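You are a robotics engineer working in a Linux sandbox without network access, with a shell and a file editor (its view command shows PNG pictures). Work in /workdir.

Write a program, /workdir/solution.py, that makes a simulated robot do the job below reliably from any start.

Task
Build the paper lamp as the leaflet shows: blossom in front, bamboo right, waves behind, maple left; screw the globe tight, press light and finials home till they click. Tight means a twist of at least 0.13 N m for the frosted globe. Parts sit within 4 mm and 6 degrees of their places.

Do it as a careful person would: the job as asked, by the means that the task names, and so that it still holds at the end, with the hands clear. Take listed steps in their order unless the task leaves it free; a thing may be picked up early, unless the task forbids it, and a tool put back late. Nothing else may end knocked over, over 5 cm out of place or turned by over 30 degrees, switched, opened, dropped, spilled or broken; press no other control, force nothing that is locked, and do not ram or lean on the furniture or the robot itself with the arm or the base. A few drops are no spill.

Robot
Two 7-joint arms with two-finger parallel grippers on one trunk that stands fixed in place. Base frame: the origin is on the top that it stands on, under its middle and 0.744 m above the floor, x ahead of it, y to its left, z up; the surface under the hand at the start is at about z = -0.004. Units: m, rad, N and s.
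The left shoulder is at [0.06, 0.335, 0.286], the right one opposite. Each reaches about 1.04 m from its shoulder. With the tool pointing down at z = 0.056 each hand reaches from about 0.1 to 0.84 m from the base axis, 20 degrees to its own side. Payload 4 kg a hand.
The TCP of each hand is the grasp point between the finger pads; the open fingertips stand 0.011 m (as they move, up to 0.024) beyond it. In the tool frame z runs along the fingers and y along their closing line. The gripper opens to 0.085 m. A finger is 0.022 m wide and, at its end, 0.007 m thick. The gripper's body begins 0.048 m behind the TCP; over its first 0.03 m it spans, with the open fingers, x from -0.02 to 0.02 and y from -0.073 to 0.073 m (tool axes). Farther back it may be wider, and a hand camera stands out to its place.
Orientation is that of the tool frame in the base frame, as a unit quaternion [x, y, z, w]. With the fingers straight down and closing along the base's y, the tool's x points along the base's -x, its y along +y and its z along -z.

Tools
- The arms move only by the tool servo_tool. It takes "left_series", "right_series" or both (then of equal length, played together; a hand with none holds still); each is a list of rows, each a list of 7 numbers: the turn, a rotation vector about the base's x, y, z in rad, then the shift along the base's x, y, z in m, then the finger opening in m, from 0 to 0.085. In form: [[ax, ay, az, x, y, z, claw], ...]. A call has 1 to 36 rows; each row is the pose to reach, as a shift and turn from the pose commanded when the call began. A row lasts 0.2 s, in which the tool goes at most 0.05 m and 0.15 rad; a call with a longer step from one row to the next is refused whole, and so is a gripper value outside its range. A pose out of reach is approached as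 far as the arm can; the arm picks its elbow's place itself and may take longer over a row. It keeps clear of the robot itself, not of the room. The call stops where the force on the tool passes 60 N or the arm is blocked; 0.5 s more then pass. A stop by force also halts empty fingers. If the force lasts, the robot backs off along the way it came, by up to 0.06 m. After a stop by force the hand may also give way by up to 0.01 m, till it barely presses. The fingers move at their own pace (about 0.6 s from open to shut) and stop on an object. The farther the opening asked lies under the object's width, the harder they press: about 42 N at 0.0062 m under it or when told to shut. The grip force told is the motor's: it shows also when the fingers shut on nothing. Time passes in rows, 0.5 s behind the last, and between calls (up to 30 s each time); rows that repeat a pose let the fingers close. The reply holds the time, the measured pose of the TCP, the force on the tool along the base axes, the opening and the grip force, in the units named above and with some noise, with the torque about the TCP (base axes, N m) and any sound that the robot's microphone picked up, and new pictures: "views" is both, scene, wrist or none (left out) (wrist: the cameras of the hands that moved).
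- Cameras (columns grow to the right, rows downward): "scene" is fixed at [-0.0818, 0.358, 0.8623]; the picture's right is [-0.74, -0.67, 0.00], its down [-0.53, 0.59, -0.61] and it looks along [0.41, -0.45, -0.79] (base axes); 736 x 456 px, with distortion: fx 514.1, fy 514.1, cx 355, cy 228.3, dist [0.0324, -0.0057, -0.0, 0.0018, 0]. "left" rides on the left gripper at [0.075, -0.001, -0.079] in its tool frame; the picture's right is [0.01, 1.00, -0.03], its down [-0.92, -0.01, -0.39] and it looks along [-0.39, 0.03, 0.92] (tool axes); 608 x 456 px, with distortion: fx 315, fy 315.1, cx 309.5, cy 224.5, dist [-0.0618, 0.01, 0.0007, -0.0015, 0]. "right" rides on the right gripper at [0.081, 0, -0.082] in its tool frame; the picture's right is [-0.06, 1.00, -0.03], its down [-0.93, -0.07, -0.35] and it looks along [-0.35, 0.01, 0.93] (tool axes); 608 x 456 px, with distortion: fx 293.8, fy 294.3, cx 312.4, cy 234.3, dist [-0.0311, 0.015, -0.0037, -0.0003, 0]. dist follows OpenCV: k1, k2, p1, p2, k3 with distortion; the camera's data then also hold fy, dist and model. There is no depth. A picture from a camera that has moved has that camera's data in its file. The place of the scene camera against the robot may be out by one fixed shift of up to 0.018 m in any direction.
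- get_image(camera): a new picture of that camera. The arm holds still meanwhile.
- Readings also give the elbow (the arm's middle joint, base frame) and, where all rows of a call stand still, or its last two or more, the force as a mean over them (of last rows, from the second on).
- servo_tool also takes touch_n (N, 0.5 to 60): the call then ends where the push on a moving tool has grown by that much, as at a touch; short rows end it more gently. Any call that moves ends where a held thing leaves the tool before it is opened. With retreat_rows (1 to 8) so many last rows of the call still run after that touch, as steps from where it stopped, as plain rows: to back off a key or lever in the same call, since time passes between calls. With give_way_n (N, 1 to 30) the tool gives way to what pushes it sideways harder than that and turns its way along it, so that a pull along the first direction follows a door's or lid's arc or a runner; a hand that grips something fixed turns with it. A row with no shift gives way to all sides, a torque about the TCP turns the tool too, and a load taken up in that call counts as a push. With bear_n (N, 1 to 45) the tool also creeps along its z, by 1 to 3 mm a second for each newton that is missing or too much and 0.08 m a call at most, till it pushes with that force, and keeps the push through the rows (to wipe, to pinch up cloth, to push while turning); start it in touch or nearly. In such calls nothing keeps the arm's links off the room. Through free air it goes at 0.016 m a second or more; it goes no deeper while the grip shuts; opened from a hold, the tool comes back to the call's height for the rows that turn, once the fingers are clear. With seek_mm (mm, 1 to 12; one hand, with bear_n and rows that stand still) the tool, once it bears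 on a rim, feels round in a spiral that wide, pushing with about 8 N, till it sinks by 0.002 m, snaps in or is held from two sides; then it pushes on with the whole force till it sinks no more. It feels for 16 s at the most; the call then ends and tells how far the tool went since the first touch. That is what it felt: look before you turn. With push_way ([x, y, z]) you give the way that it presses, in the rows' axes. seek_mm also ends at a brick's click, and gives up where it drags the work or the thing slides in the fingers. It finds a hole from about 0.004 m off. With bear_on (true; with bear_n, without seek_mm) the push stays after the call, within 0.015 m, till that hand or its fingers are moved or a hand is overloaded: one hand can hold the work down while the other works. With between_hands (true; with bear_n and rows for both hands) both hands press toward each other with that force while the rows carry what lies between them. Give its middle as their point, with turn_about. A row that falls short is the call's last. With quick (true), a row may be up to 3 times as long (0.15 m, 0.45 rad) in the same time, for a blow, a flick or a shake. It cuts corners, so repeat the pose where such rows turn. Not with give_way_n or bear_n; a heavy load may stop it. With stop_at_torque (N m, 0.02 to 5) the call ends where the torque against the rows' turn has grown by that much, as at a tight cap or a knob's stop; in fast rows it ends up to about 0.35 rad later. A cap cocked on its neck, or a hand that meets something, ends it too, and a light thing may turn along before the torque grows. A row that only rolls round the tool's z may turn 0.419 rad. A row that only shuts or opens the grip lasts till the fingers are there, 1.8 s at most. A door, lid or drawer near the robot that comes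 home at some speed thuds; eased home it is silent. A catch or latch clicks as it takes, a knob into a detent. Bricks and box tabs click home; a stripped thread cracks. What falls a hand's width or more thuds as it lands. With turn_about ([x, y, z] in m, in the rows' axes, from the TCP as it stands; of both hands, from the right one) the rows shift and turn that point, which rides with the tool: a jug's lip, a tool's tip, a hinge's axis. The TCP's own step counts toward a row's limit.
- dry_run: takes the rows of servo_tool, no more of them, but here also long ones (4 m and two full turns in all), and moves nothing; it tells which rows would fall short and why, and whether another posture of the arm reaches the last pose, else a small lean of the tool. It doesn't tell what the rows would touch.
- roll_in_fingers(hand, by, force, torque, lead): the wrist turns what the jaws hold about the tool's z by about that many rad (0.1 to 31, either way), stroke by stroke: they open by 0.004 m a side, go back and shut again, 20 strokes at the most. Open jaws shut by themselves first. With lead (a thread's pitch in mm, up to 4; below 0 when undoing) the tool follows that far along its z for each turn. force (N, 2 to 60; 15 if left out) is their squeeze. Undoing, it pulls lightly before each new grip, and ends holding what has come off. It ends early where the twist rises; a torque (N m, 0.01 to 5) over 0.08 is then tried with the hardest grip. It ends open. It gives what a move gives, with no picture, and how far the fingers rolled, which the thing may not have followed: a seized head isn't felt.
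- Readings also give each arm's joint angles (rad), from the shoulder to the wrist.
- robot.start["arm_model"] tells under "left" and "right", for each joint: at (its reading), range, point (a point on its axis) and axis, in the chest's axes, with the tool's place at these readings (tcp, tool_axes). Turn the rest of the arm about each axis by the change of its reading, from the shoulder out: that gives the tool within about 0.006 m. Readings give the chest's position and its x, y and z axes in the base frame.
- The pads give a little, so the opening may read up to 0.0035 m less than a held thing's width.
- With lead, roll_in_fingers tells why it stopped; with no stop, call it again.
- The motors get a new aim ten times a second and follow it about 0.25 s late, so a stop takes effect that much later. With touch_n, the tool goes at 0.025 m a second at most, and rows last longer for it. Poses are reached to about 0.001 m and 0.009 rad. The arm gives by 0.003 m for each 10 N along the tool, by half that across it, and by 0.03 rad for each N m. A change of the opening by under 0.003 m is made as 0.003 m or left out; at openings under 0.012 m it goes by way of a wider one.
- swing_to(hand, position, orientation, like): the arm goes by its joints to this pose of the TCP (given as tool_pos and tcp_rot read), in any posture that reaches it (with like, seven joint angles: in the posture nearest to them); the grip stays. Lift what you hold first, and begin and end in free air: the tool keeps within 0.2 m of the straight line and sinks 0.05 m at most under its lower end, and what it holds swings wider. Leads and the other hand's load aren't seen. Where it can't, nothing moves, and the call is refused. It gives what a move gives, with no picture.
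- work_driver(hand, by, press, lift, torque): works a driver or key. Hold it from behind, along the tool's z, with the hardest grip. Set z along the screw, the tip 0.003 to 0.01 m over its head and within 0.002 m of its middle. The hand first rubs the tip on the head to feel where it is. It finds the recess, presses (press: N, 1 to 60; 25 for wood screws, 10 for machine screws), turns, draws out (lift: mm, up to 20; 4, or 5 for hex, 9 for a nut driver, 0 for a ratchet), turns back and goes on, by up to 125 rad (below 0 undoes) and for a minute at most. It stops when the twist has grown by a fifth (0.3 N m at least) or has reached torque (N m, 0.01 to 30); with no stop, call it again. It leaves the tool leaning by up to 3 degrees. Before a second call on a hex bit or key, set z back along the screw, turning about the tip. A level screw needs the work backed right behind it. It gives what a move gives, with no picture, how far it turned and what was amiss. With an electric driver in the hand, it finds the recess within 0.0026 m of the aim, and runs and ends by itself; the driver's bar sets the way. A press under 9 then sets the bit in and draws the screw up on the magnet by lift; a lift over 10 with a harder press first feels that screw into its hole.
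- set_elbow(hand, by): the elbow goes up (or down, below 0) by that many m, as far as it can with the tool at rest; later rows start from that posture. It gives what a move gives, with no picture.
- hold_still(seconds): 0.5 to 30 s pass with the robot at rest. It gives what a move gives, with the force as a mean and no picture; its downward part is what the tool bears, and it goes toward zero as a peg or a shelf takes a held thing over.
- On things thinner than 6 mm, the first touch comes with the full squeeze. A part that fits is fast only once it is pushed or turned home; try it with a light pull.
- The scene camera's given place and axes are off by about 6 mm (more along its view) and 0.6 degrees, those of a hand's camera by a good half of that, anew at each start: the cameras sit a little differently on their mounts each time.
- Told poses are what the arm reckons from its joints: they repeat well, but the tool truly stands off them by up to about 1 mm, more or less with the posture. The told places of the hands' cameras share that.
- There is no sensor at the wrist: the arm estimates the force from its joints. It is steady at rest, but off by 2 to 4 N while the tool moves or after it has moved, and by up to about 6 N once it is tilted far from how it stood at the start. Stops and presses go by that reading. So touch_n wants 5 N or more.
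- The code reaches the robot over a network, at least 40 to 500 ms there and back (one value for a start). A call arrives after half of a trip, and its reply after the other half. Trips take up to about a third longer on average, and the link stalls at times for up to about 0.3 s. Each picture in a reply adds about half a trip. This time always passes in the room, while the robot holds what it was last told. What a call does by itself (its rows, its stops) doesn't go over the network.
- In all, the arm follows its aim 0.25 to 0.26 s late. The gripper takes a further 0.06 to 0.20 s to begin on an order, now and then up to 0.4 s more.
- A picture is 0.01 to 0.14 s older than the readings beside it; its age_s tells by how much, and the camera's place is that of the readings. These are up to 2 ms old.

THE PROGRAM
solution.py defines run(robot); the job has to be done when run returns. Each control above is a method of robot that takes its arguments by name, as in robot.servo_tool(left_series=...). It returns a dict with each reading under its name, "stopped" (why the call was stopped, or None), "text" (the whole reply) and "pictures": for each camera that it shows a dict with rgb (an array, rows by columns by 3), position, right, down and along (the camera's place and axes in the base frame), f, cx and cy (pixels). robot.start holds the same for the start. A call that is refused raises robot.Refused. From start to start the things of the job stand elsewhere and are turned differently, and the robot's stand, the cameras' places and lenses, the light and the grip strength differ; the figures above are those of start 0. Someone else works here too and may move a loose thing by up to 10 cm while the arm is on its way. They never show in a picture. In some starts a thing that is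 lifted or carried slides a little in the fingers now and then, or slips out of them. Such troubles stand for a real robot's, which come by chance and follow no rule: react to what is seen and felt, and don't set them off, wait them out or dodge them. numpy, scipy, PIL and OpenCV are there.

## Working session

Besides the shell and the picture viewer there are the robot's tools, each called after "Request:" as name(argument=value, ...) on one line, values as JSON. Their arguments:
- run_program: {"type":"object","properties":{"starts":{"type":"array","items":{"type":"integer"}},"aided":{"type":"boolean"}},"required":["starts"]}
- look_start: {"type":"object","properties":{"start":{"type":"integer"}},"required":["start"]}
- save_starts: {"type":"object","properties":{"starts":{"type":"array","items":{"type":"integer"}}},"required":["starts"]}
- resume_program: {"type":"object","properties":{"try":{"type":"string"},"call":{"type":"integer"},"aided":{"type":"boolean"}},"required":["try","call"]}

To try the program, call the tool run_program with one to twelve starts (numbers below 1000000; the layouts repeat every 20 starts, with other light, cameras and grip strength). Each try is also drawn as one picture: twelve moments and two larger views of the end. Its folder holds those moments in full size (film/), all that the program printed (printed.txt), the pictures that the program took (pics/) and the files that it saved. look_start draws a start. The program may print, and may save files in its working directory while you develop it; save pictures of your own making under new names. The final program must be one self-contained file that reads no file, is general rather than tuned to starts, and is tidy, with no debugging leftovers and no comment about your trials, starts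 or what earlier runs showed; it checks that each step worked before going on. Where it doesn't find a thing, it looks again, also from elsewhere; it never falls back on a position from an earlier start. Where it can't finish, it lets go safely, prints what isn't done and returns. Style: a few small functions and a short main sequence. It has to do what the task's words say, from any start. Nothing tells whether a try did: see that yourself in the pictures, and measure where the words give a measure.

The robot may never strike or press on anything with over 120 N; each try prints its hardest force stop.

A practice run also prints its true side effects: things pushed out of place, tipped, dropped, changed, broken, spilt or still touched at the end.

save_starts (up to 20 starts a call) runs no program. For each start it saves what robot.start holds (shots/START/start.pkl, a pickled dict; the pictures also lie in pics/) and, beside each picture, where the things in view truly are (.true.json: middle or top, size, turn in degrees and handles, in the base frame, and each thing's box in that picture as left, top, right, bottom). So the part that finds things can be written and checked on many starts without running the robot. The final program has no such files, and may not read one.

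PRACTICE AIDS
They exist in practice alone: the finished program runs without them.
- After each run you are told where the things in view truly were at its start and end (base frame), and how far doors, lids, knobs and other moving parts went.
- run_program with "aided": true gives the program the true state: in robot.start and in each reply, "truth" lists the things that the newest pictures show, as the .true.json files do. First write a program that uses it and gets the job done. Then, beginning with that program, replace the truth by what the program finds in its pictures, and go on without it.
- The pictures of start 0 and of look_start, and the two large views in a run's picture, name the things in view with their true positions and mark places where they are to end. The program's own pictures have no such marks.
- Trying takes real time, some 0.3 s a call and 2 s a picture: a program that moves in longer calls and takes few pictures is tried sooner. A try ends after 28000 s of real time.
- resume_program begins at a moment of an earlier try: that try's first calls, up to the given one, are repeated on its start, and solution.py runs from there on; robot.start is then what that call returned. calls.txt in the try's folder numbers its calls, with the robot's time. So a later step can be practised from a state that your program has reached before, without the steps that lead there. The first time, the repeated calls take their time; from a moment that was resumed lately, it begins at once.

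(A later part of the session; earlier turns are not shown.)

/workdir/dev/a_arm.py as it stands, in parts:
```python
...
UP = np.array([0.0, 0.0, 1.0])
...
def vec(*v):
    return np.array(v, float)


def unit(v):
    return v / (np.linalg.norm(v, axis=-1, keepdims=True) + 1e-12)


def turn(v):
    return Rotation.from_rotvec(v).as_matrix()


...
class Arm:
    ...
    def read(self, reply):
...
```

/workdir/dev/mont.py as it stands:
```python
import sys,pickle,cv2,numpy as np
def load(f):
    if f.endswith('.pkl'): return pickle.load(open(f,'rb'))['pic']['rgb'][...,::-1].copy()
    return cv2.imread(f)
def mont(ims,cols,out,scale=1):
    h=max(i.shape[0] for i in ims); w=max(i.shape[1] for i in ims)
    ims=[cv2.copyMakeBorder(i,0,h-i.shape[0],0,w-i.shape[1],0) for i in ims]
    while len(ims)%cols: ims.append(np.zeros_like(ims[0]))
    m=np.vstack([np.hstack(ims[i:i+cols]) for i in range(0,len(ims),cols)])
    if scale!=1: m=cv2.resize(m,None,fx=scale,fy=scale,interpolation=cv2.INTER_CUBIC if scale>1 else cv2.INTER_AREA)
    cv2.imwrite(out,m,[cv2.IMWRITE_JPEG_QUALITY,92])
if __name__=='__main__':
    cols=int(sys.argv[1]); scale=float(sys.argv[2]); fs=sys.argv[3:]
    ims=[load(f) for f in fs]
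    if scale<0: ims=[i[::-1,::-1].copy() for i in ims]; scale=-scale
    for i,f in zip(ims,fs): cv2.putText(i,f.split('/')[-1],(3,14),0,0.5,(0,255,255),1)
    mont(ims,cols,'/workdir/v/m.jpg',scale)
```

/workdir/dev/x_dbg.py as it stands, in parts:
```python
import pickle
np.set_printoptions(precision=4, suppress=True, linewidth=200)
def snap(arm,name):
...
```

Request:
run_program(starts=[0,1,2,3], aided=true)

```text
start 0: the program ran to its end; ended at 72 s after 38 calls; force stops 0; side effects: none; picture: runs/003_start0/film.png
truly, at the start (base frame, m): lamp base middle [0.282, -0.053, 0.011], turned -92.0 degrees; grooved post middle [0.405, 0.183, 0.087], turned 103.0 degrees; grooved post middle [0.417, 0.131, 0.087], turned 103.0 degrees; grooved post middle [0.333, 0.167, 0.087], turned 103.0 degrees; grooved post middle [0.321, 0.102, 0.087], turned 121.0 degrees; lacquered slat middle [0.317, -0.378, 0.018], turned 101.0 degrees; blossom panel middle [0.438, -0.355, 0.052], turned -79.0 degrees; lacquered slat middle [0.294, -0.257, 0.018], turned 101.0 degrees; bamboo panel middle [0.414, -0.234, 0.052], turned 101.0 degrees; lacquered slat middle [0.358, -0.386, 0.018], turned 97.0 degrees; wave panel middle [0.521, -0.339, 0.052], turned -79.0 degrees; lacquered slat middle [0.347, -0.247, 0.018], turned -79.0 degrees; maple panel middle [0.497, -0.218, 0.052], turned 101.0 degrees; top frame middle [0.346, 0.271, 0.025], turned 103.0 degrees; battery light middle [0.264, 0.221, 0.03], turned 90.0 degrees; frosted globe middle [0.253, 0.272, 0.028], turned 166.0 degrees
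truly, at the end (base frame, m): lamp base middle [0.282, -0.053, 0.011], turned -92.0 degrees; grooved post middle [0.406, 0.183, 0.087], turned 103.0 degrees; grooved post middle [0.418, 0.131, 0.087], turned 103.0 degrees; grooved post middle [0.334, 0.167, 0.087], turned 103.0 degrees; grooved post middle [0.322, 0.102, 0.087], turned 121.0 degrees; lacquered slat middle [0.317, -0.378, 0.018], turned 101.0 degrees; blossom panel middle [0.438, -0.355, 0.052], turned -79.0 degrees; lacquered slat middle [0.294, -0.257, 0.018], turned 101.0 degrees; bamboo panel middle [0.414, -0.234, 0.052], turned 101.0 degrees; lacquered slat middle [0.358, -0.386, 0.018], turned 97.0 degrees; wave panel middle [0.521, -0.339, 0.052], turned -79.0 degrees; lacquered slat middle [0.347, -0.247, 0.018], turned -79.0 degrees; maple panel middle [0.497, -0.218, 0.052], turned 101.0 degrees; top frame middle [0.347, 0.271, 0.025], turned 103.0 degrees; battery light middle [0.265, 0.221, 0.03], turned 90.0 degrees; frosted globe middle [0.254, 0.272, 0.028], turned 166.0 degrees
over None [-0.0005  0.0008 -0.0014] [ 0.25   0.161 -0.792  1.375  0.115  1.653  2.117] [ 0.0005  0.0021 -0.0005 -0.0057  0.0013  0.0038 -0.0017]
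cal0 None [-0.0001 -0.0009 -0.0001] [ 0.632  0.447 -0.778  1.616  0.328  1.216  1.665] [-0.0049 -0.0029 -0.0032  0.0057  0.0009 -0.0033  0.0001]
cal1 None [ 0.0011  0.0003 -0.0003] [ 0.463  0.241 -0.499  1.859 -0.077  0.831  0.677] [ 0.0016 -0.0009  0.0045  0.0021 -0.0098 -0.0033  0.0123]
cal2 None [-0.0002 -0.0002  0.0003] [ 0.801  0.417 -0.119  1.257  0.049  1.464 -0.909] [ 0.0049  0.0043  0.0092 -0.0066 -0.004   0.0083 -0.0001]
cal3 None [0.0001 0.0003 0.0005] [ 0.986  0.293  0.058  1.7   -0.017  1.148 -1.979] [ 0.0024  0.0026  0.004  -0.0025 -0.0028  0.0012 -0.0004]
tray0 None [-0.0004 -0.0005 -0.0004] [ 0.12   0.199 -0.11   1.585 -0.176  1.312  1.379] [ 0.0133  0.0034  0.0183 -0.0073 -0.0063  0.0099  0.0112]
tray1 None [0.     0.0002 0.0005] [-0.023 -0.15  -0.03   1.929 -0.065  1.501  2.749] [-0.011   0.0017 -0.0109  0.0013 -0.0003 -0.0033 -0.0042]
tray2 None [ 0.0001 -0.0007 -0.0005] [ 0.407  0.164 -0.48   1.641 -0.04   1.456  2.258] [-0.0183 -0.0034 -0.0171  0.0013  0.0002 -0.0025  0.006 ]
over None [ 0.0022 -0.0098 -0.0007] [-1.4   -0.756 -1.066  1.386 -0.744  2.047 -3.063] [ 0.0126  0.0066 -0.0261 -0.02   -0.0031 -0.0026 -6.3281]
cal0 None [ 0.0121 -0.0016  0.0612] [-1.293 -0.909 -1.073  1.735 -0.803  1.845 -2.96 ] [ 0.0316 -0.083  -0.0495  0.1609 -0.0688 -0.1043  0.0318]
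cal1 None [-0.0005  0.0003 -0.0005] [-1.34  -0.056 -1.831  2.093 -0.403  0.93   1.297] [-0.0981  0.0165 -0.1103 -0.0013  0.0249 -0.0084 -0.0184]
cal2 None [ 0.0005 -0.0004  0.0003] [-1.517 -0.581 -1.611  1.508 -0.583  1.6   -0.12 ] [ 0.0022 -0.0219  0.0279 -0.0011 -0.0207  0.0165  0.0193]
cal3 None [-0.0002  0.0006  0.0003] [-1.389 -0.824 -1.312  1.854 -0.789  1.567 -0.859] [ 0.0046 -0.0002  0.0032  0.0033  0.0008 -0.0058 -0.0001]
tray0 None [-0.0001 -0.0007 -0.0005] [-2.48  -0.305 -2.089  1.585 -0.456  1.491  2.011] [-0.0089  0.0032 -0.0198 -0.0036  0.0099 -0.0024 -0.0137]
tray1 None [ 0.0002 -0.0001  0.0002] [-2.377  0.164 -2.101  1.869  0.126  1.503  2.981] [-0.0677 -0.0171 -0.0375 -0.0002 -0.0183 -0.0002  0.0372]
tray2 None [0.     0.0007 0.0001] [-1.944  0.017 -2.45   1.81  -0.061  1.477  2.651] [-0.16    0.0031 -0.1507  0.0048 -0.0004 -0.0007  0.003 ]

start 1: the program ran to its end; ended at 70 s after 38 calls; force stops 0; side effects: none; picture: runs/003_start1/film.png
truly, at the start (base frame, m): lamp base middle [0.283, 0.028, 0.007], turned -93.0 degrees; grooved post middle [0.425, 0.226, 0.08], turned 97.0 degrees; grooved post middle [0.431, 0.174, 0.08], turned 97.0 degrees; grooved post middle [0.354, 0.217, 0.08], turned 97.0 degrees; grooved post middle [0.361, 0.165, 0.08], turned 97.0 degrees; lacquered slat middle [0.343, -0.287, 0.014], turned 112.0 degrees; blossom panel middle [0.453, -0.243, 0.047], turned -68.0 degrees; lacquered slat middle [0.299, -0.178, 0.014], turned 112.0 degrees; bamboo panel middle [0.41, -0.134, 0.047], turned -68.0 degrees; lacquered slat middle [0.406, -0.263, 0.014], turned 108.0 degrees; wave panel middle [0.528, -0.213, 0.047], turned -68.0 degrees; lacquered slat middle [0.348, -0.158, 0.014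], turned 112.0 degrees; maple panel middle [0.484, -0.104, 0.047], turned -68.0 degrees; top frame middle [0.376, 0.315, 0.021], turned 96.0 degrees; battery light middle [0.269, 0.342, 0.026], turned -47.0 degrees; frosted globe middle [0.273, 0.2, 0.015], turned -69.0 degrees
truly, at the end (base frame, m): lamp base middle [0.283, 0.028, 0.007], turned -93.0 degrees; grooved post middle [0.425, 0.226, 0.08], turned 97.0 degrees; grooved post middle [0.431, 0.174, 0.08], turned 97.0 degrees; grooved post middle [0.354, 0.217, 0.08], turned 97.0 degrees; grooved post middle [0.361, 0.165, 0.08], turned 97.0 degrees; lacquered slat middle [0.343, -0.287, 0.014], turned 112.0 degrees; blossom panel middle [0.453, -0.243, 0.047], turned -68.0 degrees; lacquered slat middle [0.299, -0.178, 0.014], turned 112.0 degrees; bamboo panel middle [0.41, -0.134, 0.047], turned -68.0 degrees; lacquered slat middle [0.406, -0.263, 0.014], turned 108.0 degrees; wave panel middle [0.528, -0.213, 0.047], turned -68.0 degrees; lacquered slat middle [0.348, -0.158, 0.014], turned 112.0 degrees; maple panel middle [0.484, -0.104, 0.047], turned -68.0 degrees; top frame middle [0.376, 0.315, 0.021], turned 96.0 degrees; battery light middle [0.269, 0.342, 0.026], turned -47.0 degrees; frosted globe middle [0.273, 0.2, 0.015], turned -69.0 degrees
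over None [ 0.0001  0.     -0.0008] [-0.056  0.326 -1.361  1.365  0.323  1.7    1.89 ] [-0.0008  0.0009 -0.0025 -0.0023 -0.0005  0.0021 -0.0002]
cal0 None [-0.0001  0.0004  0.0001] [ 0.086  0.374 -1.267  1.881  0.389  1.173  1.651] [-0.0028  0.0039 -0.0054  0.0008  0.0036 -0.0004 -0.0031]
cal1 None [ 0.0009  0.0001 -0.0002] [-0.192  0.134 -1.011  2.035 -0.134  0.82   0.853] [-0.0038  0.0012 -0.0133 -0.0021  0.0115  0.0024 -0.0195]
cal2 None [-0.0003 -0.001   0.0004] [ 0.419  0.372 -0.538  1.377  0.188  1.442 -0.948] [-0.0139  0.0038 -0.0206  0.0016  0.0094  0.0005 -0.0078]
cal3 None [-0.0005  0.0006  0.    ] [ 0.476  0.218 -0.365  1.822  0.086  1.117 -1.93 ] [ 0.0118  0.0005  0.013  -0.0008 -0.0028 -0.0008  0.0029]
tray0 None [ 0.0005 -0.0002 -0.0002] [-0.389  0.22  -0.483  1.585 -0.101  1.351  1.51 ] [ 0.0204 -0.009   0.0268  0.0055 -0.0088 -0.0042  0.0071]
tray1 None [ 0.     -0.0003  0.0001] [-0.356 -0.117 -0.045  1.904 -0.019  1.504  3.053] [-0.3475 -0.0008 -0.2984 -0.007  -0.0259  0.0016  0.0601]
tray2 None [ 0.0005 -0.0001 -0.0001] [ 0.077  0.021 -0.553  1.778 -0.079  1.463  2.525] [-0.0339  0.0042 -0.0397 -0.0016  0.0037  0.0023 -0.0075]
over None [ 0.0016 -0.0097 -0.0005] [-1.4   -0.759 -1.066  1.382 -0.742  2.053 -3.063] [ 1.6707  0.9173  0.3012 -0.0118  0.8518 -0.397  -7.3814]
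cal0 None [ 0.0315 -0.0474  0.0908] [-1.311 -0.937 -1.049  1.58  -0.86   1.977 -3.063] [ 0.0997 -0.1533 -0.1032  0.146  -0.1469 -0.1178 -0.0945]
cal1 None [-0.0003  0.0003 -0.0001] [-1.293 -0.49  -1.672  1.906 -0.836  1.182  1.484] [-0.3344  0.2509 -0.595   0.0043  0.3146 -0.2347 -0.3015]
cal2 None [0.0007 0.0005 0.0002] [-1.677 -0.852 -1.497  1.227 -0.895  1.852 -0.113] [ 0.0064 -0.0062  0.0165  0.0071 -0.0078  0.0028  0.0107]
cal3 None [-0.0007 -0.0001  0.    ] [-1.442 -0.991 -1.267  1.716 -0.944  1.738 -0.895] [-0.024  -0.0544  0.0572 -0.0041 -0.0389  0.0667  0.0423]
tray0 None [ 0.0009 -0.0002  0.0001] [-2.229 -0.358 -1.986  1.566 -0.527  1.491  1.859] [-0.0009  0.0089 -0.0174  0.0012  0.0135 -0.0092 -0.0165]
tray1 None [-0.0004  0.0001 -0.0002] [-2.012  0.267 -2.161  1.913  0.145  1.499  2.543] [ 0.001  -0.0131  0.0177 -0.0068 -0.0116  0.0057  0.0203]
tray2 None [-0.0005  0.0005 -0.0002] [-1.801 -0.134 -2.405  1.684 -0.176  1.487  2.566] [-0.0006  0.0026 -0.001   0.001   0.0024 -0.0021 -0.0018]

start 2: the program ran to its end; ended at 68 s after 37 calls; force stops 0; side effects: none; picture: runs/003_start2/film.png
truly, at the start (base frame, m): lamp base middle [0.259, -0.101, 0.009], turned -83.0 degrees; grooved post middle [0.408, 0.069, 0.083], turned 88.0 degrees; grooved post middle [0.407, 0.017, 0.083], turned 88.0 degrees; grooved post middle [0.337, 0.071, 0.083], turned 88.0 degrees; grooved post middle [0.335, 0.019, 0.083], turned 88.0 degrees; lacquered slat middle [0.277, -0.381, 0.016], turned 96.0 degrees; blossom panel middle [0.379, -0.376, 0.049], turned -82.0 degrees; lacquered slat middle [0.228, -0.268, 0.016], turned 97.0 degrees; bamboo panel middle [0.363, -0.259, 0.049], turned -82.0 degrees; lacquered slat middle [0.313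, -0.385, 0.016], turned 98.0 degrees; wave panel middle [0.46, -0.365, 0.049], turned -82.0 degrees; lacquered slat middle [0.269, -0.273, 0.016], turned 116.0 degrees; maple panel middle [0.442, -0.249, 0.049], turned 98.0 degrees; top frame middle [0.374, 0.165, 0.023], turned -90.0 degrees; battery light middle [0.263, 0.062, 0.018], turned 100.0 degrees; frosted globe middle [0.258, 0.171, 0.017], turned -131.0 degrees
truly, at the end (base frame, m): lamp base middle [0.259, -0.101, 0.009], turned -83.0 degrees; grooved post middle [0.408, 0.069, 0.083], turned 88.0 degrees; grooved post middle [0.407, 0.017, 0.083], turned 88.0 degrees; grooved post middle [0.337, 0.071, 0.083], turned 88.0 degrees; grooved post middle [0.335, 0.019, 0.083], turned 88.0 degrees; lacquered slat middle [0.277, -0.381, 0.016], turned 96.0 degrees; blossom panel middle [0.379, -0.376, 0.049], turned -82.0 degrees; lacquered slat middle [0.228, -0.268, 0.016], turned 97.0 degrees; bamboo panel middle [0.363, -0.259, 0.049], turned -82.0 degrees; lacquered slat middle [0.313, -0.385, 0.016], turned 98.0 degrees; wave panel middle [0.46, -0.365, 0.049], turned -82.0 degrees; lacquered slat middle [0.269, -0.273, 0.016], turned 116.0 degrees; maple panel middle [0.442, -0.249, 0.049], turned 98.0 degrees; top frame middle [0.374, 0.165, 0.023], turned -90.0 degrees; battery light middle [0.263, 0.062, 0.018], turned 100.0 degrees; frosted globe middle [0.258, 0.171, 0.017], turned -131.0 degrees
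over None [-0.0007 -0.0001  0.0005] [ 0.311  0.15  -0.714  1.37   0.099  1.656  2.131] [ 0.0017  0.001   0.0055  0.0008 -0.0006 -0.0006  0.0034]
cal0 None [-0.0003 -0.0003 -0.0005] [ 0.749  0.476 -0.719  1.555  0.326  1.234  1.62 ] [-0.0044  0.0008 -0.0042  0.0008  0.0017 -0.0002  0.    ]
cal1 None [0.0013 0.0001 0.0007] [ 0.667  0.257 -0.445  1.833 -0.045  0.81   0.513] [ 0.0152 -0.0023  0.0124  0.0013  0.001  -0.0011 -0.0035]
cal2 None [-0.0007  0.0001 -0.0003] [ 0.986  0.527 -0.04   1.077  0.017  1.543 -1.018] [ 0.0049 -0.003   0.0096  0.0043 -0.0017 -0.0064  0.0018]
cal3 None [0.0002 0.0004 0.0002] [ 1.157  0.401  0.171  1.541 -0.072  1.206 -2.037] [ 0.001   0.0002  0.0029  0.0017 -0.0003 -0.0019  0.007 ]
tray0 None [ 0.0003 -0.0007 -0.0004] [ 0.318  0.18  -0.031  1.606 -0.19   1.292  1.276] [-0.0409  0.0008 -0.0488 -0.0021  0.01   -0.0002 -0.0155]
tray1 None [-0.0006  0.0006  0.0003] [ 0.244 -0.192  0.01   1.962 -0.084  1.494  2.513] [-0.0014  0.0001  0.0008  0.0016 -0.0025 -0.0025  0.0087]
tray2 None [-0.0001 -0.0006 -0.0004] [ 0.621  0.202 -0.394  1.587 -0.052  1.443  2.142] [-0.0044  0.0045 -0.0084 -0.0055  0.0049  0.0064 -0.0073]
over None [ 0.0012 -0.0083 -0.0016] [-1.4   -0.763 -1.063  1.388 -0.749  2.051 -3.063] [ 2.1381  0.8717  0.8745 -0.0044  0.7695 -0.3998 -7.2856]
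cal0 None [0.0874 0.0141 0.1181] [-1.251 -0.84  -0.984  1.62  -0.735  1.958 -3.007] [ 0.2552 -0.2084  0.0666  0.4398 -0.0503 -0.1544  0.0568]
cal1 None [0.0003 0.0008 0.0005] [-1.37  -0.087 -1.878  2.072 -0.429  0.934  1.295] [-0.0396  0.0063 -0.041   0.0017  0.0059 -0.0022 -0.0029]
cal2 None [ 0.0004 -0.0009 -0.0002] [-1.77  -0.578 -1.627  1.504 -0.576  1.592  0.119] [-0.0037 -0.0148  0.0172 -0.0048 -0.0167  0.0166  0.0132]
cal3 None [-0.0008  0.0007 -0.0002] [-1.463 -0.747 -1.11   2.072 -0.665  1.484 -0.501] [-0.0112 -0.0069 -0.0046 -0.0072  0.0009  0.0065  0.0012]
tray0 None [ 0.0008 -0.0003  0.0004] [-2.545 -0.267 -2.046  1.628 -0.415  1.494  2.121] [-0.0114  0.0032 -0.0165 -0.0007  0.0058  0.0005 -0.0055]
tray1 None [-0.0001  0.0001 -0.0008] [-2.307  0.244 -1.939  1.862  0.215  1.522  3.056] [-0.2421 -0.0883 -0.124   0.0001 -0.0669 -0.0165  0.1355]
tray2 None [-0.0005  0.0005  0.0002] [-1.868  0.159 -2.377  1.901  0.031  1.491  2.615] [-0.2898 -0.0188 -0.2333  0.0071 -0.0266 -0.0018  0.0644]

start 3: the program ran to its end; ended at 69 s after 37 calls; force stops 0; side effects: none; picture: runs/003_start3/film.png
truly, at the start (base frame, m): lamp base middle [0.331, -0.07, 0.016], turned -89.0 degrees; grooved post middle [0.512, 0.11, 0.097], turned 87.0 degrees; grooved post middle [0.509, 0.052, 0.097], turned 87.0 degrees; grooved post middle [0.432, 0.114, 0.097], turned 87.0 degrees; grooved post middle [0.43, 0.056, 0.097], turned 87.0 degrees; lacquered slat middle [0.243, -0.379, 0.023], turned 89.0 degrees; blossom panel middle [0.392, -0.379, 0.059], turned -93.0 degrees; lacquered slat middle [0.267, -0.242, 0.023], turned 87.0 degrees; bamboo panel middle [0.399, -0.248, 0.059], turned -93.0 degrees; lacquered slat middle [0.307, -0.389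, 0.023], turned 87.0 degrees; wave panel middle [0.482, -0.384, 0.059], turned -93.0 degrees; lacquered slat middle [0.312, -0.246, 0.023], turned 89.0 degrees; maple panel middle [0.488, -0.253, 0.059], turned -93.0 degrees; top frame middle [0.478, 0.223, 0.03], turned 87.0 degrees; battery light middle [0.369, 0.245, 0.025], turned -60.0 degrees; frosted globe middle [0.353, 0.14, 0.024], turned 77.0 degrees
truly, at the end (base frame, m): lamp base middle [0.331, -0.07, 0.016], turned -89.0 degrees; grooved post middle [0.512, 0.11, 0.097], turned 87.0 degrees; grooved post middle [0.509, 0.052, 0.097], turned 87.0 degrees; grooved post middle [0.432, 0.114, 0.097], turned 87.0 degrees; grooved post middle [0.43, 0.056, 0.097], turned 87.0 degrees; lacquered slat middle [0.243, -0.379, 0.023], turned 89.0 degrees; blossom panel middle [0.392, -0.379, 0.059], turned -93.0 degrees; lacquered slat middle [0.267, -0.242, 0.023], turned 87.0 degrees; bamboo panel middle [0.399, -0.248, 0.059], turned -93.0 degrees; lacquered slat middle [0.307, -0.389, 0.023], turned 87.0 degrees; wave panel middle [0.482, -0.384, 0.059], turned -93.0 degrees; lacquered slat middle [0.312, -0.246, 0.023], turned 89.0 degrees; maple panel middle [0.488, -0.253, 0.059], turned -93.0 degrees; top frame middle [0.478, 0.223, 0.03], turned 87.0 degrees; battery light middle [0.369, 0.245, 0.025], turned -60.0 degrees; frosted globe middle [0.353, 0.14, 0.024], turned 77.0 degrees
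over None [ 0.     -0.0003 -0.0007] [ 0.457  0.133 -0.525  1.375  0.066  1.651  2.166] [ 0.0089 -0.0028  0.0111  0.0006 -0.0019  0.0013  0.0046]
cal0 None [ 0.0004 -0.0003 -0.0001] [ 0.721  0.461 -0.51   1.515  0.232  1.229  1.874] [-0.0163  0.0028 -0.025   0.0018  0.0126 -0.0009 -0.0084]
cal1 None [0.0001 0.0003 0.0001] [ 0.607  0.291 -0.255  1.765 -0.164  0.876  0.819] [ 0.0194 -0.0004  0.0236  0.0005 -0.0092 -0.0012  0.0081]
cal2 None [-0.0003 -0.0001  0.0009] [ 0.944  0.541  0.182  1.054 -0.089  1.557 -0.78 ] [-0.0151 -0.0027 -0.0245  0.005   0.0085 -0.0072 -0.0102]
cal3 None [-0.0001 -0.0001 -0.001 ] [ 1.147  0.422  0.387  1.536 -0.168  1.213 -1.789] [ 0.0088  0.0038  0.0159 -0.0065 -0.0051  0.0087  0.0047]
tray0 None [ 0.0003 -0.0001  0.0002] [ 0.229  0.321  0.016  1.414 -0.209  1.37   1.395] [-0.0033 -0.0015 -0.01    0.0038  0.0077 -0.0056 -0.0061]
tray1 None [ 0.0001  0.     -0.0002] [ 0.026 -0.03  -0.044  1.826 -0.068  1.475  2.679] [ 0.0056  0.003   0.0066 -0.002  -0.0009  0.0039  0.0045]
tray2 None [-0.0005 -0.0008  0.0001] [ 0.457  0.265 -0.391  1.508 -0.014  1.487  2.306] [ 0.0019 -0.0002  0.0023  0.001   0.0018  0.0001 -0.0032]
over None [ 0.0009 -0.0104 -0.0004] [ 1.824  0.759  2.133  1.433 -0.71   2.053 -3.061] [-0.1149  0.1353  0.1428 -0.0198 -0.1237  0.1579  0.1356]
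cal0 None [ 0.0101 -0.003   0.0532] [ 1.915  0.918  2.101  1.799 -0.787  1.831 -2.967] [ 0.0198  0.0827 -0.0396  0.1362 -0.0681 -0.081   0.0395]
cal1 None [-0.0002 -0.0002  0.0005] [ 1.286  0.185  0.869  1.958 -0.497  0.988  1.4  ] [ 0.008   0.007   0.0173 -0.0007 -0.012   0.0062  0.0129]
cal2 None [ 0.0009 -0.0003 -0.0002] [ 1.262  0.567  1.272  1.367 -0.538  1.585 -0.051] [-0.01   -0.012  -0.0278 -0.0015  0.0154 -0.0066 -0.0123]
cal3 None [-0.0007  0.0001  0.    ] [ 1.642  0.648  1.742  1.915 -0.648  1.395 -0.784] [-0.0042 -0.0135 -0.0175 -0.0033  0.0096 -0.009  -0.0157]
tray0 None [0.0004 0.0003 0.0003] [ 0.511  0.367  0.885  1.468 -0.463  1.513  1.963] [-0.0066 -0.0003 -0.0038  0.0021 -0.0055  0.0006  0.0079]
tray1 None [-0.0007  0.0003  0.0001] [-1.506  0.602 -1.81   1.745  0.476  1.672  2.381] [ 1.9119 -0.5963  2.6182  0.0482 -0.4797 -0.1777  0.7637]
tray2 None [ 0.0001 -0.0001 -0.0006] [-0.705  0.417 -1.583  1.717  0.298  1.532  2.21 ] [-0.0002 -0.0206  0.0222 -0.0015 -0.0161 -0.0059  0.0297]
```

```bash
ls /workdir/runs
```

```text
002_start0
003_start0
003_start1
003_start2
003_start3
```

```bash
cd /workdir
cd runs/003_start3 && python3 ../../dev/mont.py 3 -1 lover.pkl lcal1.pkl lcal2.pkl ltray0.pkl ltray1.pkl ltray2.pkl rtray0.pkl rtray1.pkl rtray2.pkl
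```

```text
(no output)
```

View /workdir/v/m.jpg

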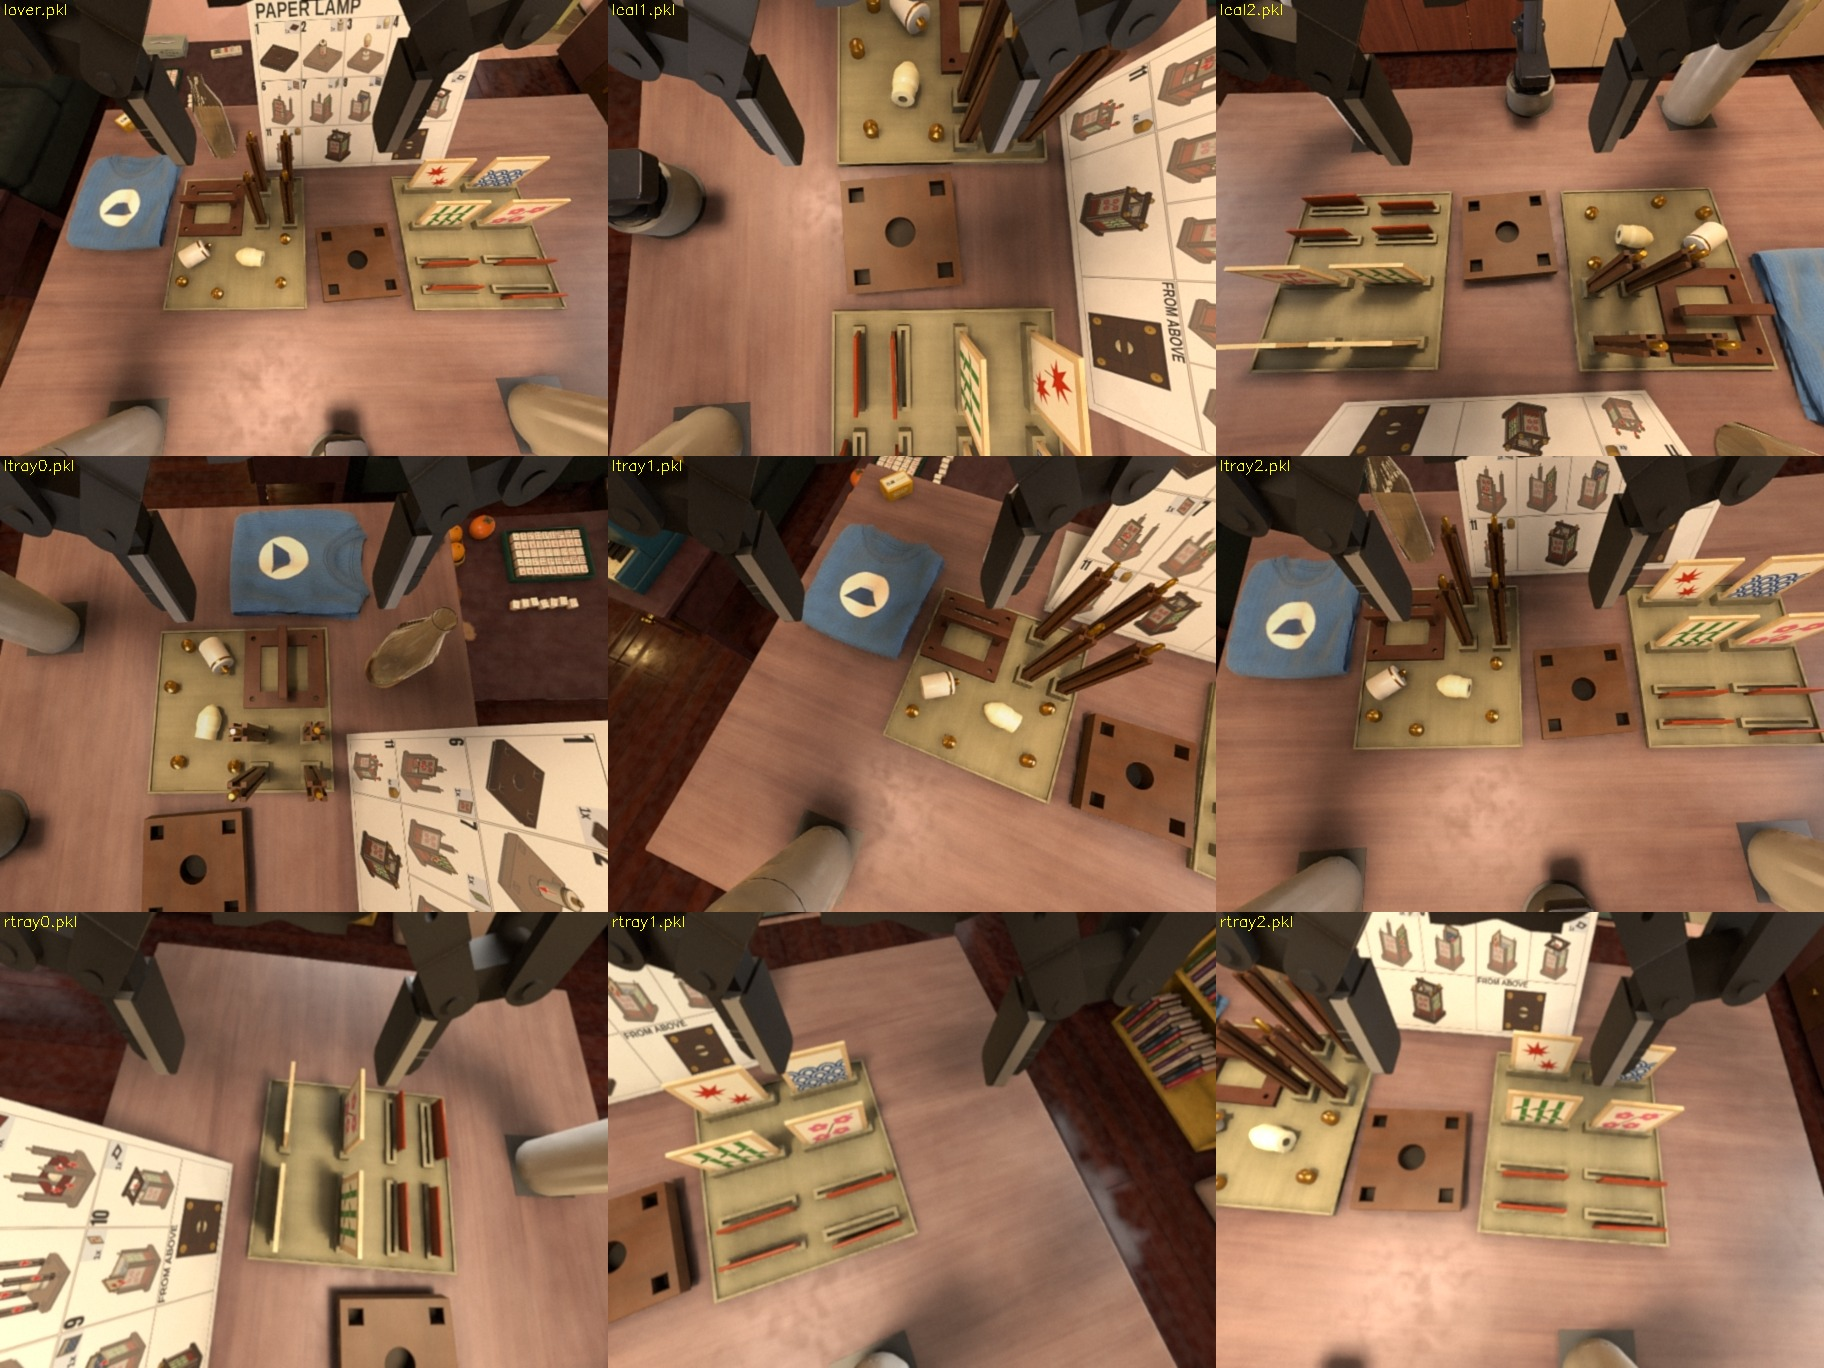

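```bash
cd /workdir && cat > dev/geo.py <<'E'
# offline geometry measuring with free dimensions
import sys,pickle,glob
exec(open('/workdir/dev/a_arm.py').read())
np.set_printoptions(precision=4, suppress=True, linewidth=200)
class V:
    def __init__(s,f):
        d=pickle.load(open(f,'rb')); s.d=d; s.pic=p=d['pic']; s.p,s.R=d['p'],d['R']
        s.cR=np.array([p['right'],p['down'],p['along']]).T; s.cp=np.array(p['position'])
        s.img=cv2.GaussianBlur(p['rgb'].astype(np.float32),(0,0),0.6)
    def proj(s,P,c):
        X=(P-s.cp-s.cR@c[:3])@(s.cR@turn(c[3:6])); x,y=X[...,0]/X[...,2],X[...,1]/X[...,2]
        k1,k2,p1,p2,k3=s.pic['dist']; r=x*x+y*y; g=1+r*(k1+r*(k2+r*k3))
        return np.stack([s.pic['f']*(x*g+2*p1*x*y+p2*(r+2*x*x))+s.pic['cx']+OFF,s.pic['fy']*(y*g+p1*(r+2*y*y)+2*p2*x*y)+s.pic['cy']+OFF],-1)
OFF=0
def sq(c,h,n):
    t=np.linspace(-0.8,0.8,n)*h; P=[];T=[]
    for k in range(4):
        Rk=turn(UP*k*np.pi/2); P+= [c+Rk@vec(h,u,0) for u in t]; T+=[Rk[:,1]]*n
    return P,T
def base(x):
    cx,cy,cz,yaw,h,sp,sh,r=x
    P,T=sq(vec(0,0,0),h,25)
    for a in(-1,1):
        for b in(-1,1):
            p,t=sq(vec(a*sp,b*sp,0),sh,6);P+=p;T+=t
    for a in np.linspace(0,2*np.pi,40,endpoint=False): P.append(vec(r*np.cos(a),r*np.sin(a),0));T.append(vec(-np.sin(a),np.cos(a),0))
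    Rz=turn(UP*yaw); return np.array(P)@Rz.T+[cx,cy,cz],np.array(T)@Rz.T
def search(v,uv,n,r):
    k=np.arange(-r-1,r+1.01,0.5); G=(uv[:,None]+n[:,None]*k[None,:,None]).astype(np.float32)
    c=cv2.remap(v.img,G[...,0],G[...,1],cv2.INTER_CUBIC); g=np.linalg.norm(c[:,2:]-c[:,:-2],axis=2); k=k[1:-1]
    i=np.argmax((g*np.exp(-0.5*(k/r)**2))[:,1:-1]*((g[:,1:-1]>=g[:,2:])&(g[:,1:-1]>=g[:,:-2])),1)+1; a=np.arange(len(i))
    l,m,h=g[a,i-1],g[a,i],g[a,i+1]; off=k[i]+0.25*np.clip((l-h)/(l-2*m+h-1e-9),-1,1)
    return uv+n*off[:,None],np.clip(m/10,0,1)
def calib(vs,x0):
    x=np.r_[np.zeros(6),x0]
    for r in(8,8,5,3,2,1.5,1.5):
        P,T=base(x[6:]); obs=[]
        for v in vs:
            uv=v.proj(P,x); t=unit(v.proj(P+T*1e-4,x)-uv); n=t[:,::-1]*[1,-1]; obs.append((n,*search(v,uv,n,r)))
        def res(y):
            P,_=base(y[6:]); return np.concatenate([w*((v.proj(P,y)-e)*n).sum(1) for v,(n,e,w) in zip(vs,obs)]+[y[:3]/0.003*.3,y[3:6]/0.006*.3])
        s=least_squares(res,x,loss='cauchy',f_scale=r/4,x_scale=1e-3); x=s.x
    return x,[np.median(abs(a)) for a in s.fun[:-6].reshape(len(vs),-1)]
if __name__=='__main__':
  for OFF in (0,-0.5):
    for d in sorted(glob.glob(sys.argv[1])):
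        for side in 'lr':
            vs=[V(f) for f in sorted(glob.glob(f'{d}/{side}cal*.pkl')+glob.glob(f'{d}/{side}over.pkl'))]
            t=[t for t in vs[0].d['truth'] if t['name']=='lamp base'][0]; s=t['size'][0]/0.137
            x,e=calib(vs,[*t['centre'][:2],t['foot_top_z'][1],np.radians(t['yaw']),.0685*s,.0505*s,.01*s,.019*s])
            print(d[-7:],side,'cam',x[:6]*1000,'dpos',(x[6:9]-[*t['centre'][:2],t['foot_top_z'][1]])*1000,f'size {2*x[10]:.4f}',t['size'][0],x[11:]/x[10]*68.5,np.round(e,2))
E
sed -i 's/precision=4/precision=2/' dev/geo.py; python3 dev/geo.py 'runs/003_*'
```

```text
_start0 l cam [ 0.88  3.08  4.27  1.53  8.64 -8.87] dpos [-0.84 -0.22 -0.71] size 0.1358 0.137 [49.76  9.24 18.29] [0.13 0.2  0.11 0.09 0.15]
_start0 r cam [1.42 1.28 7.76 0.64 3.32 1.94] dpos [-0.36 -0.46 -0.34] size 0.1365 0.137 [49.64  9.03 18.04] [0.13 0.16 0.13 0.13 0.17]
_start1 l cam [ 1.11  1.93  7.9  -2.29  2.14  5.02] dpos [ 0.03  0.66 -0.85] size 0.1300 0.131 [49.68  9.1  18.15] [0.12 0.17 0.11 0.09 0.11]
_start1 r cam [ -0.42   1.39   5.56  -2.95   4.26 -10.24] dpos [0.07 1.04 0.24] size 0.1293 0.131 [49.69  9.12 18.18] [0.11 0.14 0.12 0.09 0.15]
_start2 l cam [ 1.9  -1.25 -4.33  3.71  6.39  6.84] dpos [ 0.61  0.94 -0.73] size 0.1314 0.131 [49.7   9.14 18.15] [0.19 0.24 0.12 0.13 0.16]
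_start2 r cam [ 0.94  1.46  5.96 -0.14  4.66  3.49] dpos [ 0.53  1.2  -1.69] size 0.1315 0.131 [49.63  9.12 18.14] [0.15 0.14 0.1  0.09 0.13]
_start3 l cam [-0.9  -4.51  0.9   1.18  0.38  8.26] dpos [0.05 0.28 1.21] size 0.1459 0.146 [49.67  9.06 18.07] [0.14 0.13 0.13 0.12 0.14]
_start3 r cam [ -1.97   0.12  -2.29  -6.32   5.41 -23.62] dpos [ 0.35 -0.82  2.01] size 0.1464 0.146 [49.64  8.85 17.84] [0.12 0.16 0.15 0.15 0.13]
_start0 l cam [ 0.8   3.    4.34  2.87  7.31 -8.79] dpos [-0.84 -0.22 -0.72] size 0.1358 0.137 [49.76  9.24 18.29] [0.14 0.19 0.11 0.11 0.15]
_start0 r cam [1.4  1.22 7.65 2.09 1.76 1.49] dpos [-0.36 -0.47 -0.26] size 0.1365 0.137 [49.64  9.03 18.04] [0.13 0.17 0.13 0.13 0.16]
_start1 l cam [ 1.13  1.82  7.8  -0.88  0.31  5.04] dpos [ 0.02  0.66 -0.81] size 0.1300 0.131 [49.68  9.1  18.14] [0.13 0.16 0.11 0.09 0.11]
_start1 r cam [ -0.47   1.43   5.61  -1.26   2.78 -10.43] dpos [0.07 1.03 0.29] size 0.1292 0.131 [49.69  9.12 18.18] [0.1  0.15 0.12 0.09 0.14]
_start2 l cam [ 1.78 -1.39 -4.25  4.99  5.06  6.82] dpos [ 0.6   0.93 -0.73] size 0.1314 0.131 [49.7   9.14 18.15] [0.18 0.22 0.12 0.14 0.15]
_start2 r cam [0.78 1.39 5.74 0.93 3.43 2.78] dpos [ 0.53  1.14 -1.3 ] size 0.1314 0.131 [49.64  9.12 18.15] [0.15 0.14 0.1  0.09 0.12]
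_start3 l cam [-1.05 -4.57  0.82  3.   -1.1   8.24] dpos [0.04 0.27 1.17] size 0.1460 0.146 [49.67  9.07 18.07] [0.13 0.12 0.12 0.12 0.13]
_start3 r cam [ -1.98   0.11  -2.32  -4.62   3.64 -23.76] dpos [ 0.35 -0.82  2.  ] size 0.1464 0.146 [49.65  8.84 17.84] [0.11 0.16 0.14 0.16 0.13]
```

Request:
save_starts(starts=[20,21,22,23,28,31,33,40,41,48])

```text
shots/20: start.pkl, pics/000_scene.true.json, pics/000_right.true.json, pics/000_left.true.json
shots/21: start.pkl, pics/000_scene.true.json, pics/000_right.true.json, pics/000_left.true.json
shots/22: start.pkl, pics/000_scene.true.json, pics/000_right.true.json, pics/000_left.true.json
shots/23: start.pkl, pics/000_scene.true.json, pics/000_right.true.json, pics/000_left.true.json
shots/28: start.pkl, pics/000_scene.true.json, pics/000_right.true.json, pics/000_left.true.json
shots/31: start.pkl, pics/000_scene.true.json, pics/000_right.true.json, pics/000_left.true.json
shots/33: start.pkl, pics/000_scene.true.json, pics/000_right.true.json, pics/000_left.true.json
shots/40: start.pkl, pics/000_scene.true.json, pics/000_right.true.json, pics/000_left.true.json
shots/41: start.pkl, pics/000_scene.true.json, pics/000_right.true.json, pics/000_left.true.json
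shots/48: start.pkl, pics/000_scene.true.json, pics/000_right.true.json, pics/000_left.true.json
```

```bash
cd /workdir && cat > /tmp/a.py <<'E'
import json,pickle,numpy as np
for s in [0,20,40,1,21,41,2,22,3,23,4,5,6,7,8,28,48,9,10,11,31,12,13,33,14,15,16,17,18,19]:
    T={}
    for c in ('scene','left','right'):
        j=json.load(open(f'shots/{s}/pics/000_{c}.true.json'))
        for t in j['things']: T[(t['name'],tuple(t['centre']))]=t
    o=[]
    for k in sorted(T):
        t=T[k]; c=np.array(t['centre'][:2]); rl=np.linalg.norm(c-[.06,.335]); rr=np.linalg.norm(c-[.06,-.335])
        if 'base' in t['name']: o.append(f"B{c} {t['yaw']:.0f} {t['size'][0]}")
        elif min(rl,rr)<0.25 or t['tilt']>5: o.append(f"{t['name'].split()[-1]} {rl*100:.0f}/{rr*100:.0f}"+('L' if t['tilt']>5 else ''))
    print(s,'; '.join(o))
E
python3 /tmp/a.py
```

```text
0 light 23/59; globe 20/64; slat 64/25; B[ 0.282 -0.053] -92 0.137
20 light 23/59; globe 20/64; slat 64/25; B[ 0.282 -0.053] -92 0.137
40 light 23/59; globe 20/63; slat 64/25; B[ 0.282 -0.053] -92 0.137
1 light 21/71; globe 25/58L; B[0.283 0.028] -93 0.131
21 light 21/71; globe 25/58L; B[0.283 0.028] -93 0.131
41 light 21/71; globe 25/58L; B[0.283 0.028] -93 0.131
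2 light 34/45L; globe 26/54L; slat 63/18; slat 64/22; slat 75/22; B[ 0.259 -0.101] -83 0.131
22 light 25/58L; globe 35/46L; slat 63/18; slat 64/22; slat 75/22; B[ 0.259 -0.101] -83 0.131
3 light 32/66L; globe 35/56L; slat 74/19; slat 61/23; B[ 0.331 -0.07 ] -89 0.146
23 light 32/66L; globe 35/56L; slat 74/19; slat 61/23; B[ 0.331 -0.07 ] -89 0.146
4 light 22/61; globe 31/48L; slat 57/18; slat 70/15; slat 70/18; slat 59/23; B[ 0.227 -0.058] 4 0.143
5 light 25/59; globe 37/49L; slat 67/25; B[ 0.344 -0.097] -88 0.137
6 light 28/72L; globe 29/64L; slat 66/19; B[0.286 0.011] -94 0.137
7 light 21/53L; slat 66/25; B[ 0.237 -0.143] -76 0.129
8 globe 51/42L; slat 77/19; slat 78/24; B[ 0.326 -0.196] -163 0.129
28 globe 51/42L; slat 77/19; slat 78/24; B[ 0.326 -0.196] -163 0.129
48 globe 51/42L; slat 77/19; slat 78/24; B[ 0.326 -0.196] -163 0.129
9 panel 67/24; panel 77/23; globe 29/54L; slat 73/13; slat 62/13; slat 76/18; slat 64/18; B[ 0.256 -0.104] -89 0.13
10 light 18/60L; slat 63/24; B[ 0.295 -0.068] -73 0.149
11 globe 39/43L; slat 78/20; B[ 0.258 -0.203] -98 0.131
31 globe 39/43L; slat 78/20; B[ 0.258 -0.203] -98 0.131
12 light 21/61; slat 66/23; B[ 0.294 -0.076] -74 0.139
13 light 34/84L; globe 29/73L; slat 53/21; slat 54/23; B[0.264 0.144] -99 0.144
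33 light 34/84L; globe 29/73L; slat 53/21; slat 54/23; B[0.264 0.144] -99 0.144
14 light 19/71; globe 21/63L; slat 64/25; B[0.316 0.035] -169 0.136
15 light 28/59L; globe 32/48L; slat 70/24; B[ 0.379 -0.113] 77 0.133
16 light 24/55L; slat 63/23; B[ 0.28  -0.068] -83 0.146
17 light 24/54L; globe 32/51L; B[ 0.296 -0.082] 16 0.133
18 light 21/58L; globe 30/55L; B[ 0.333 -0.076] -79 0.139
19 light 24/60L; globe 29/54L; slat 59/25; slat 71/25; B[ 0.29  -0.029] -80 0.13
```

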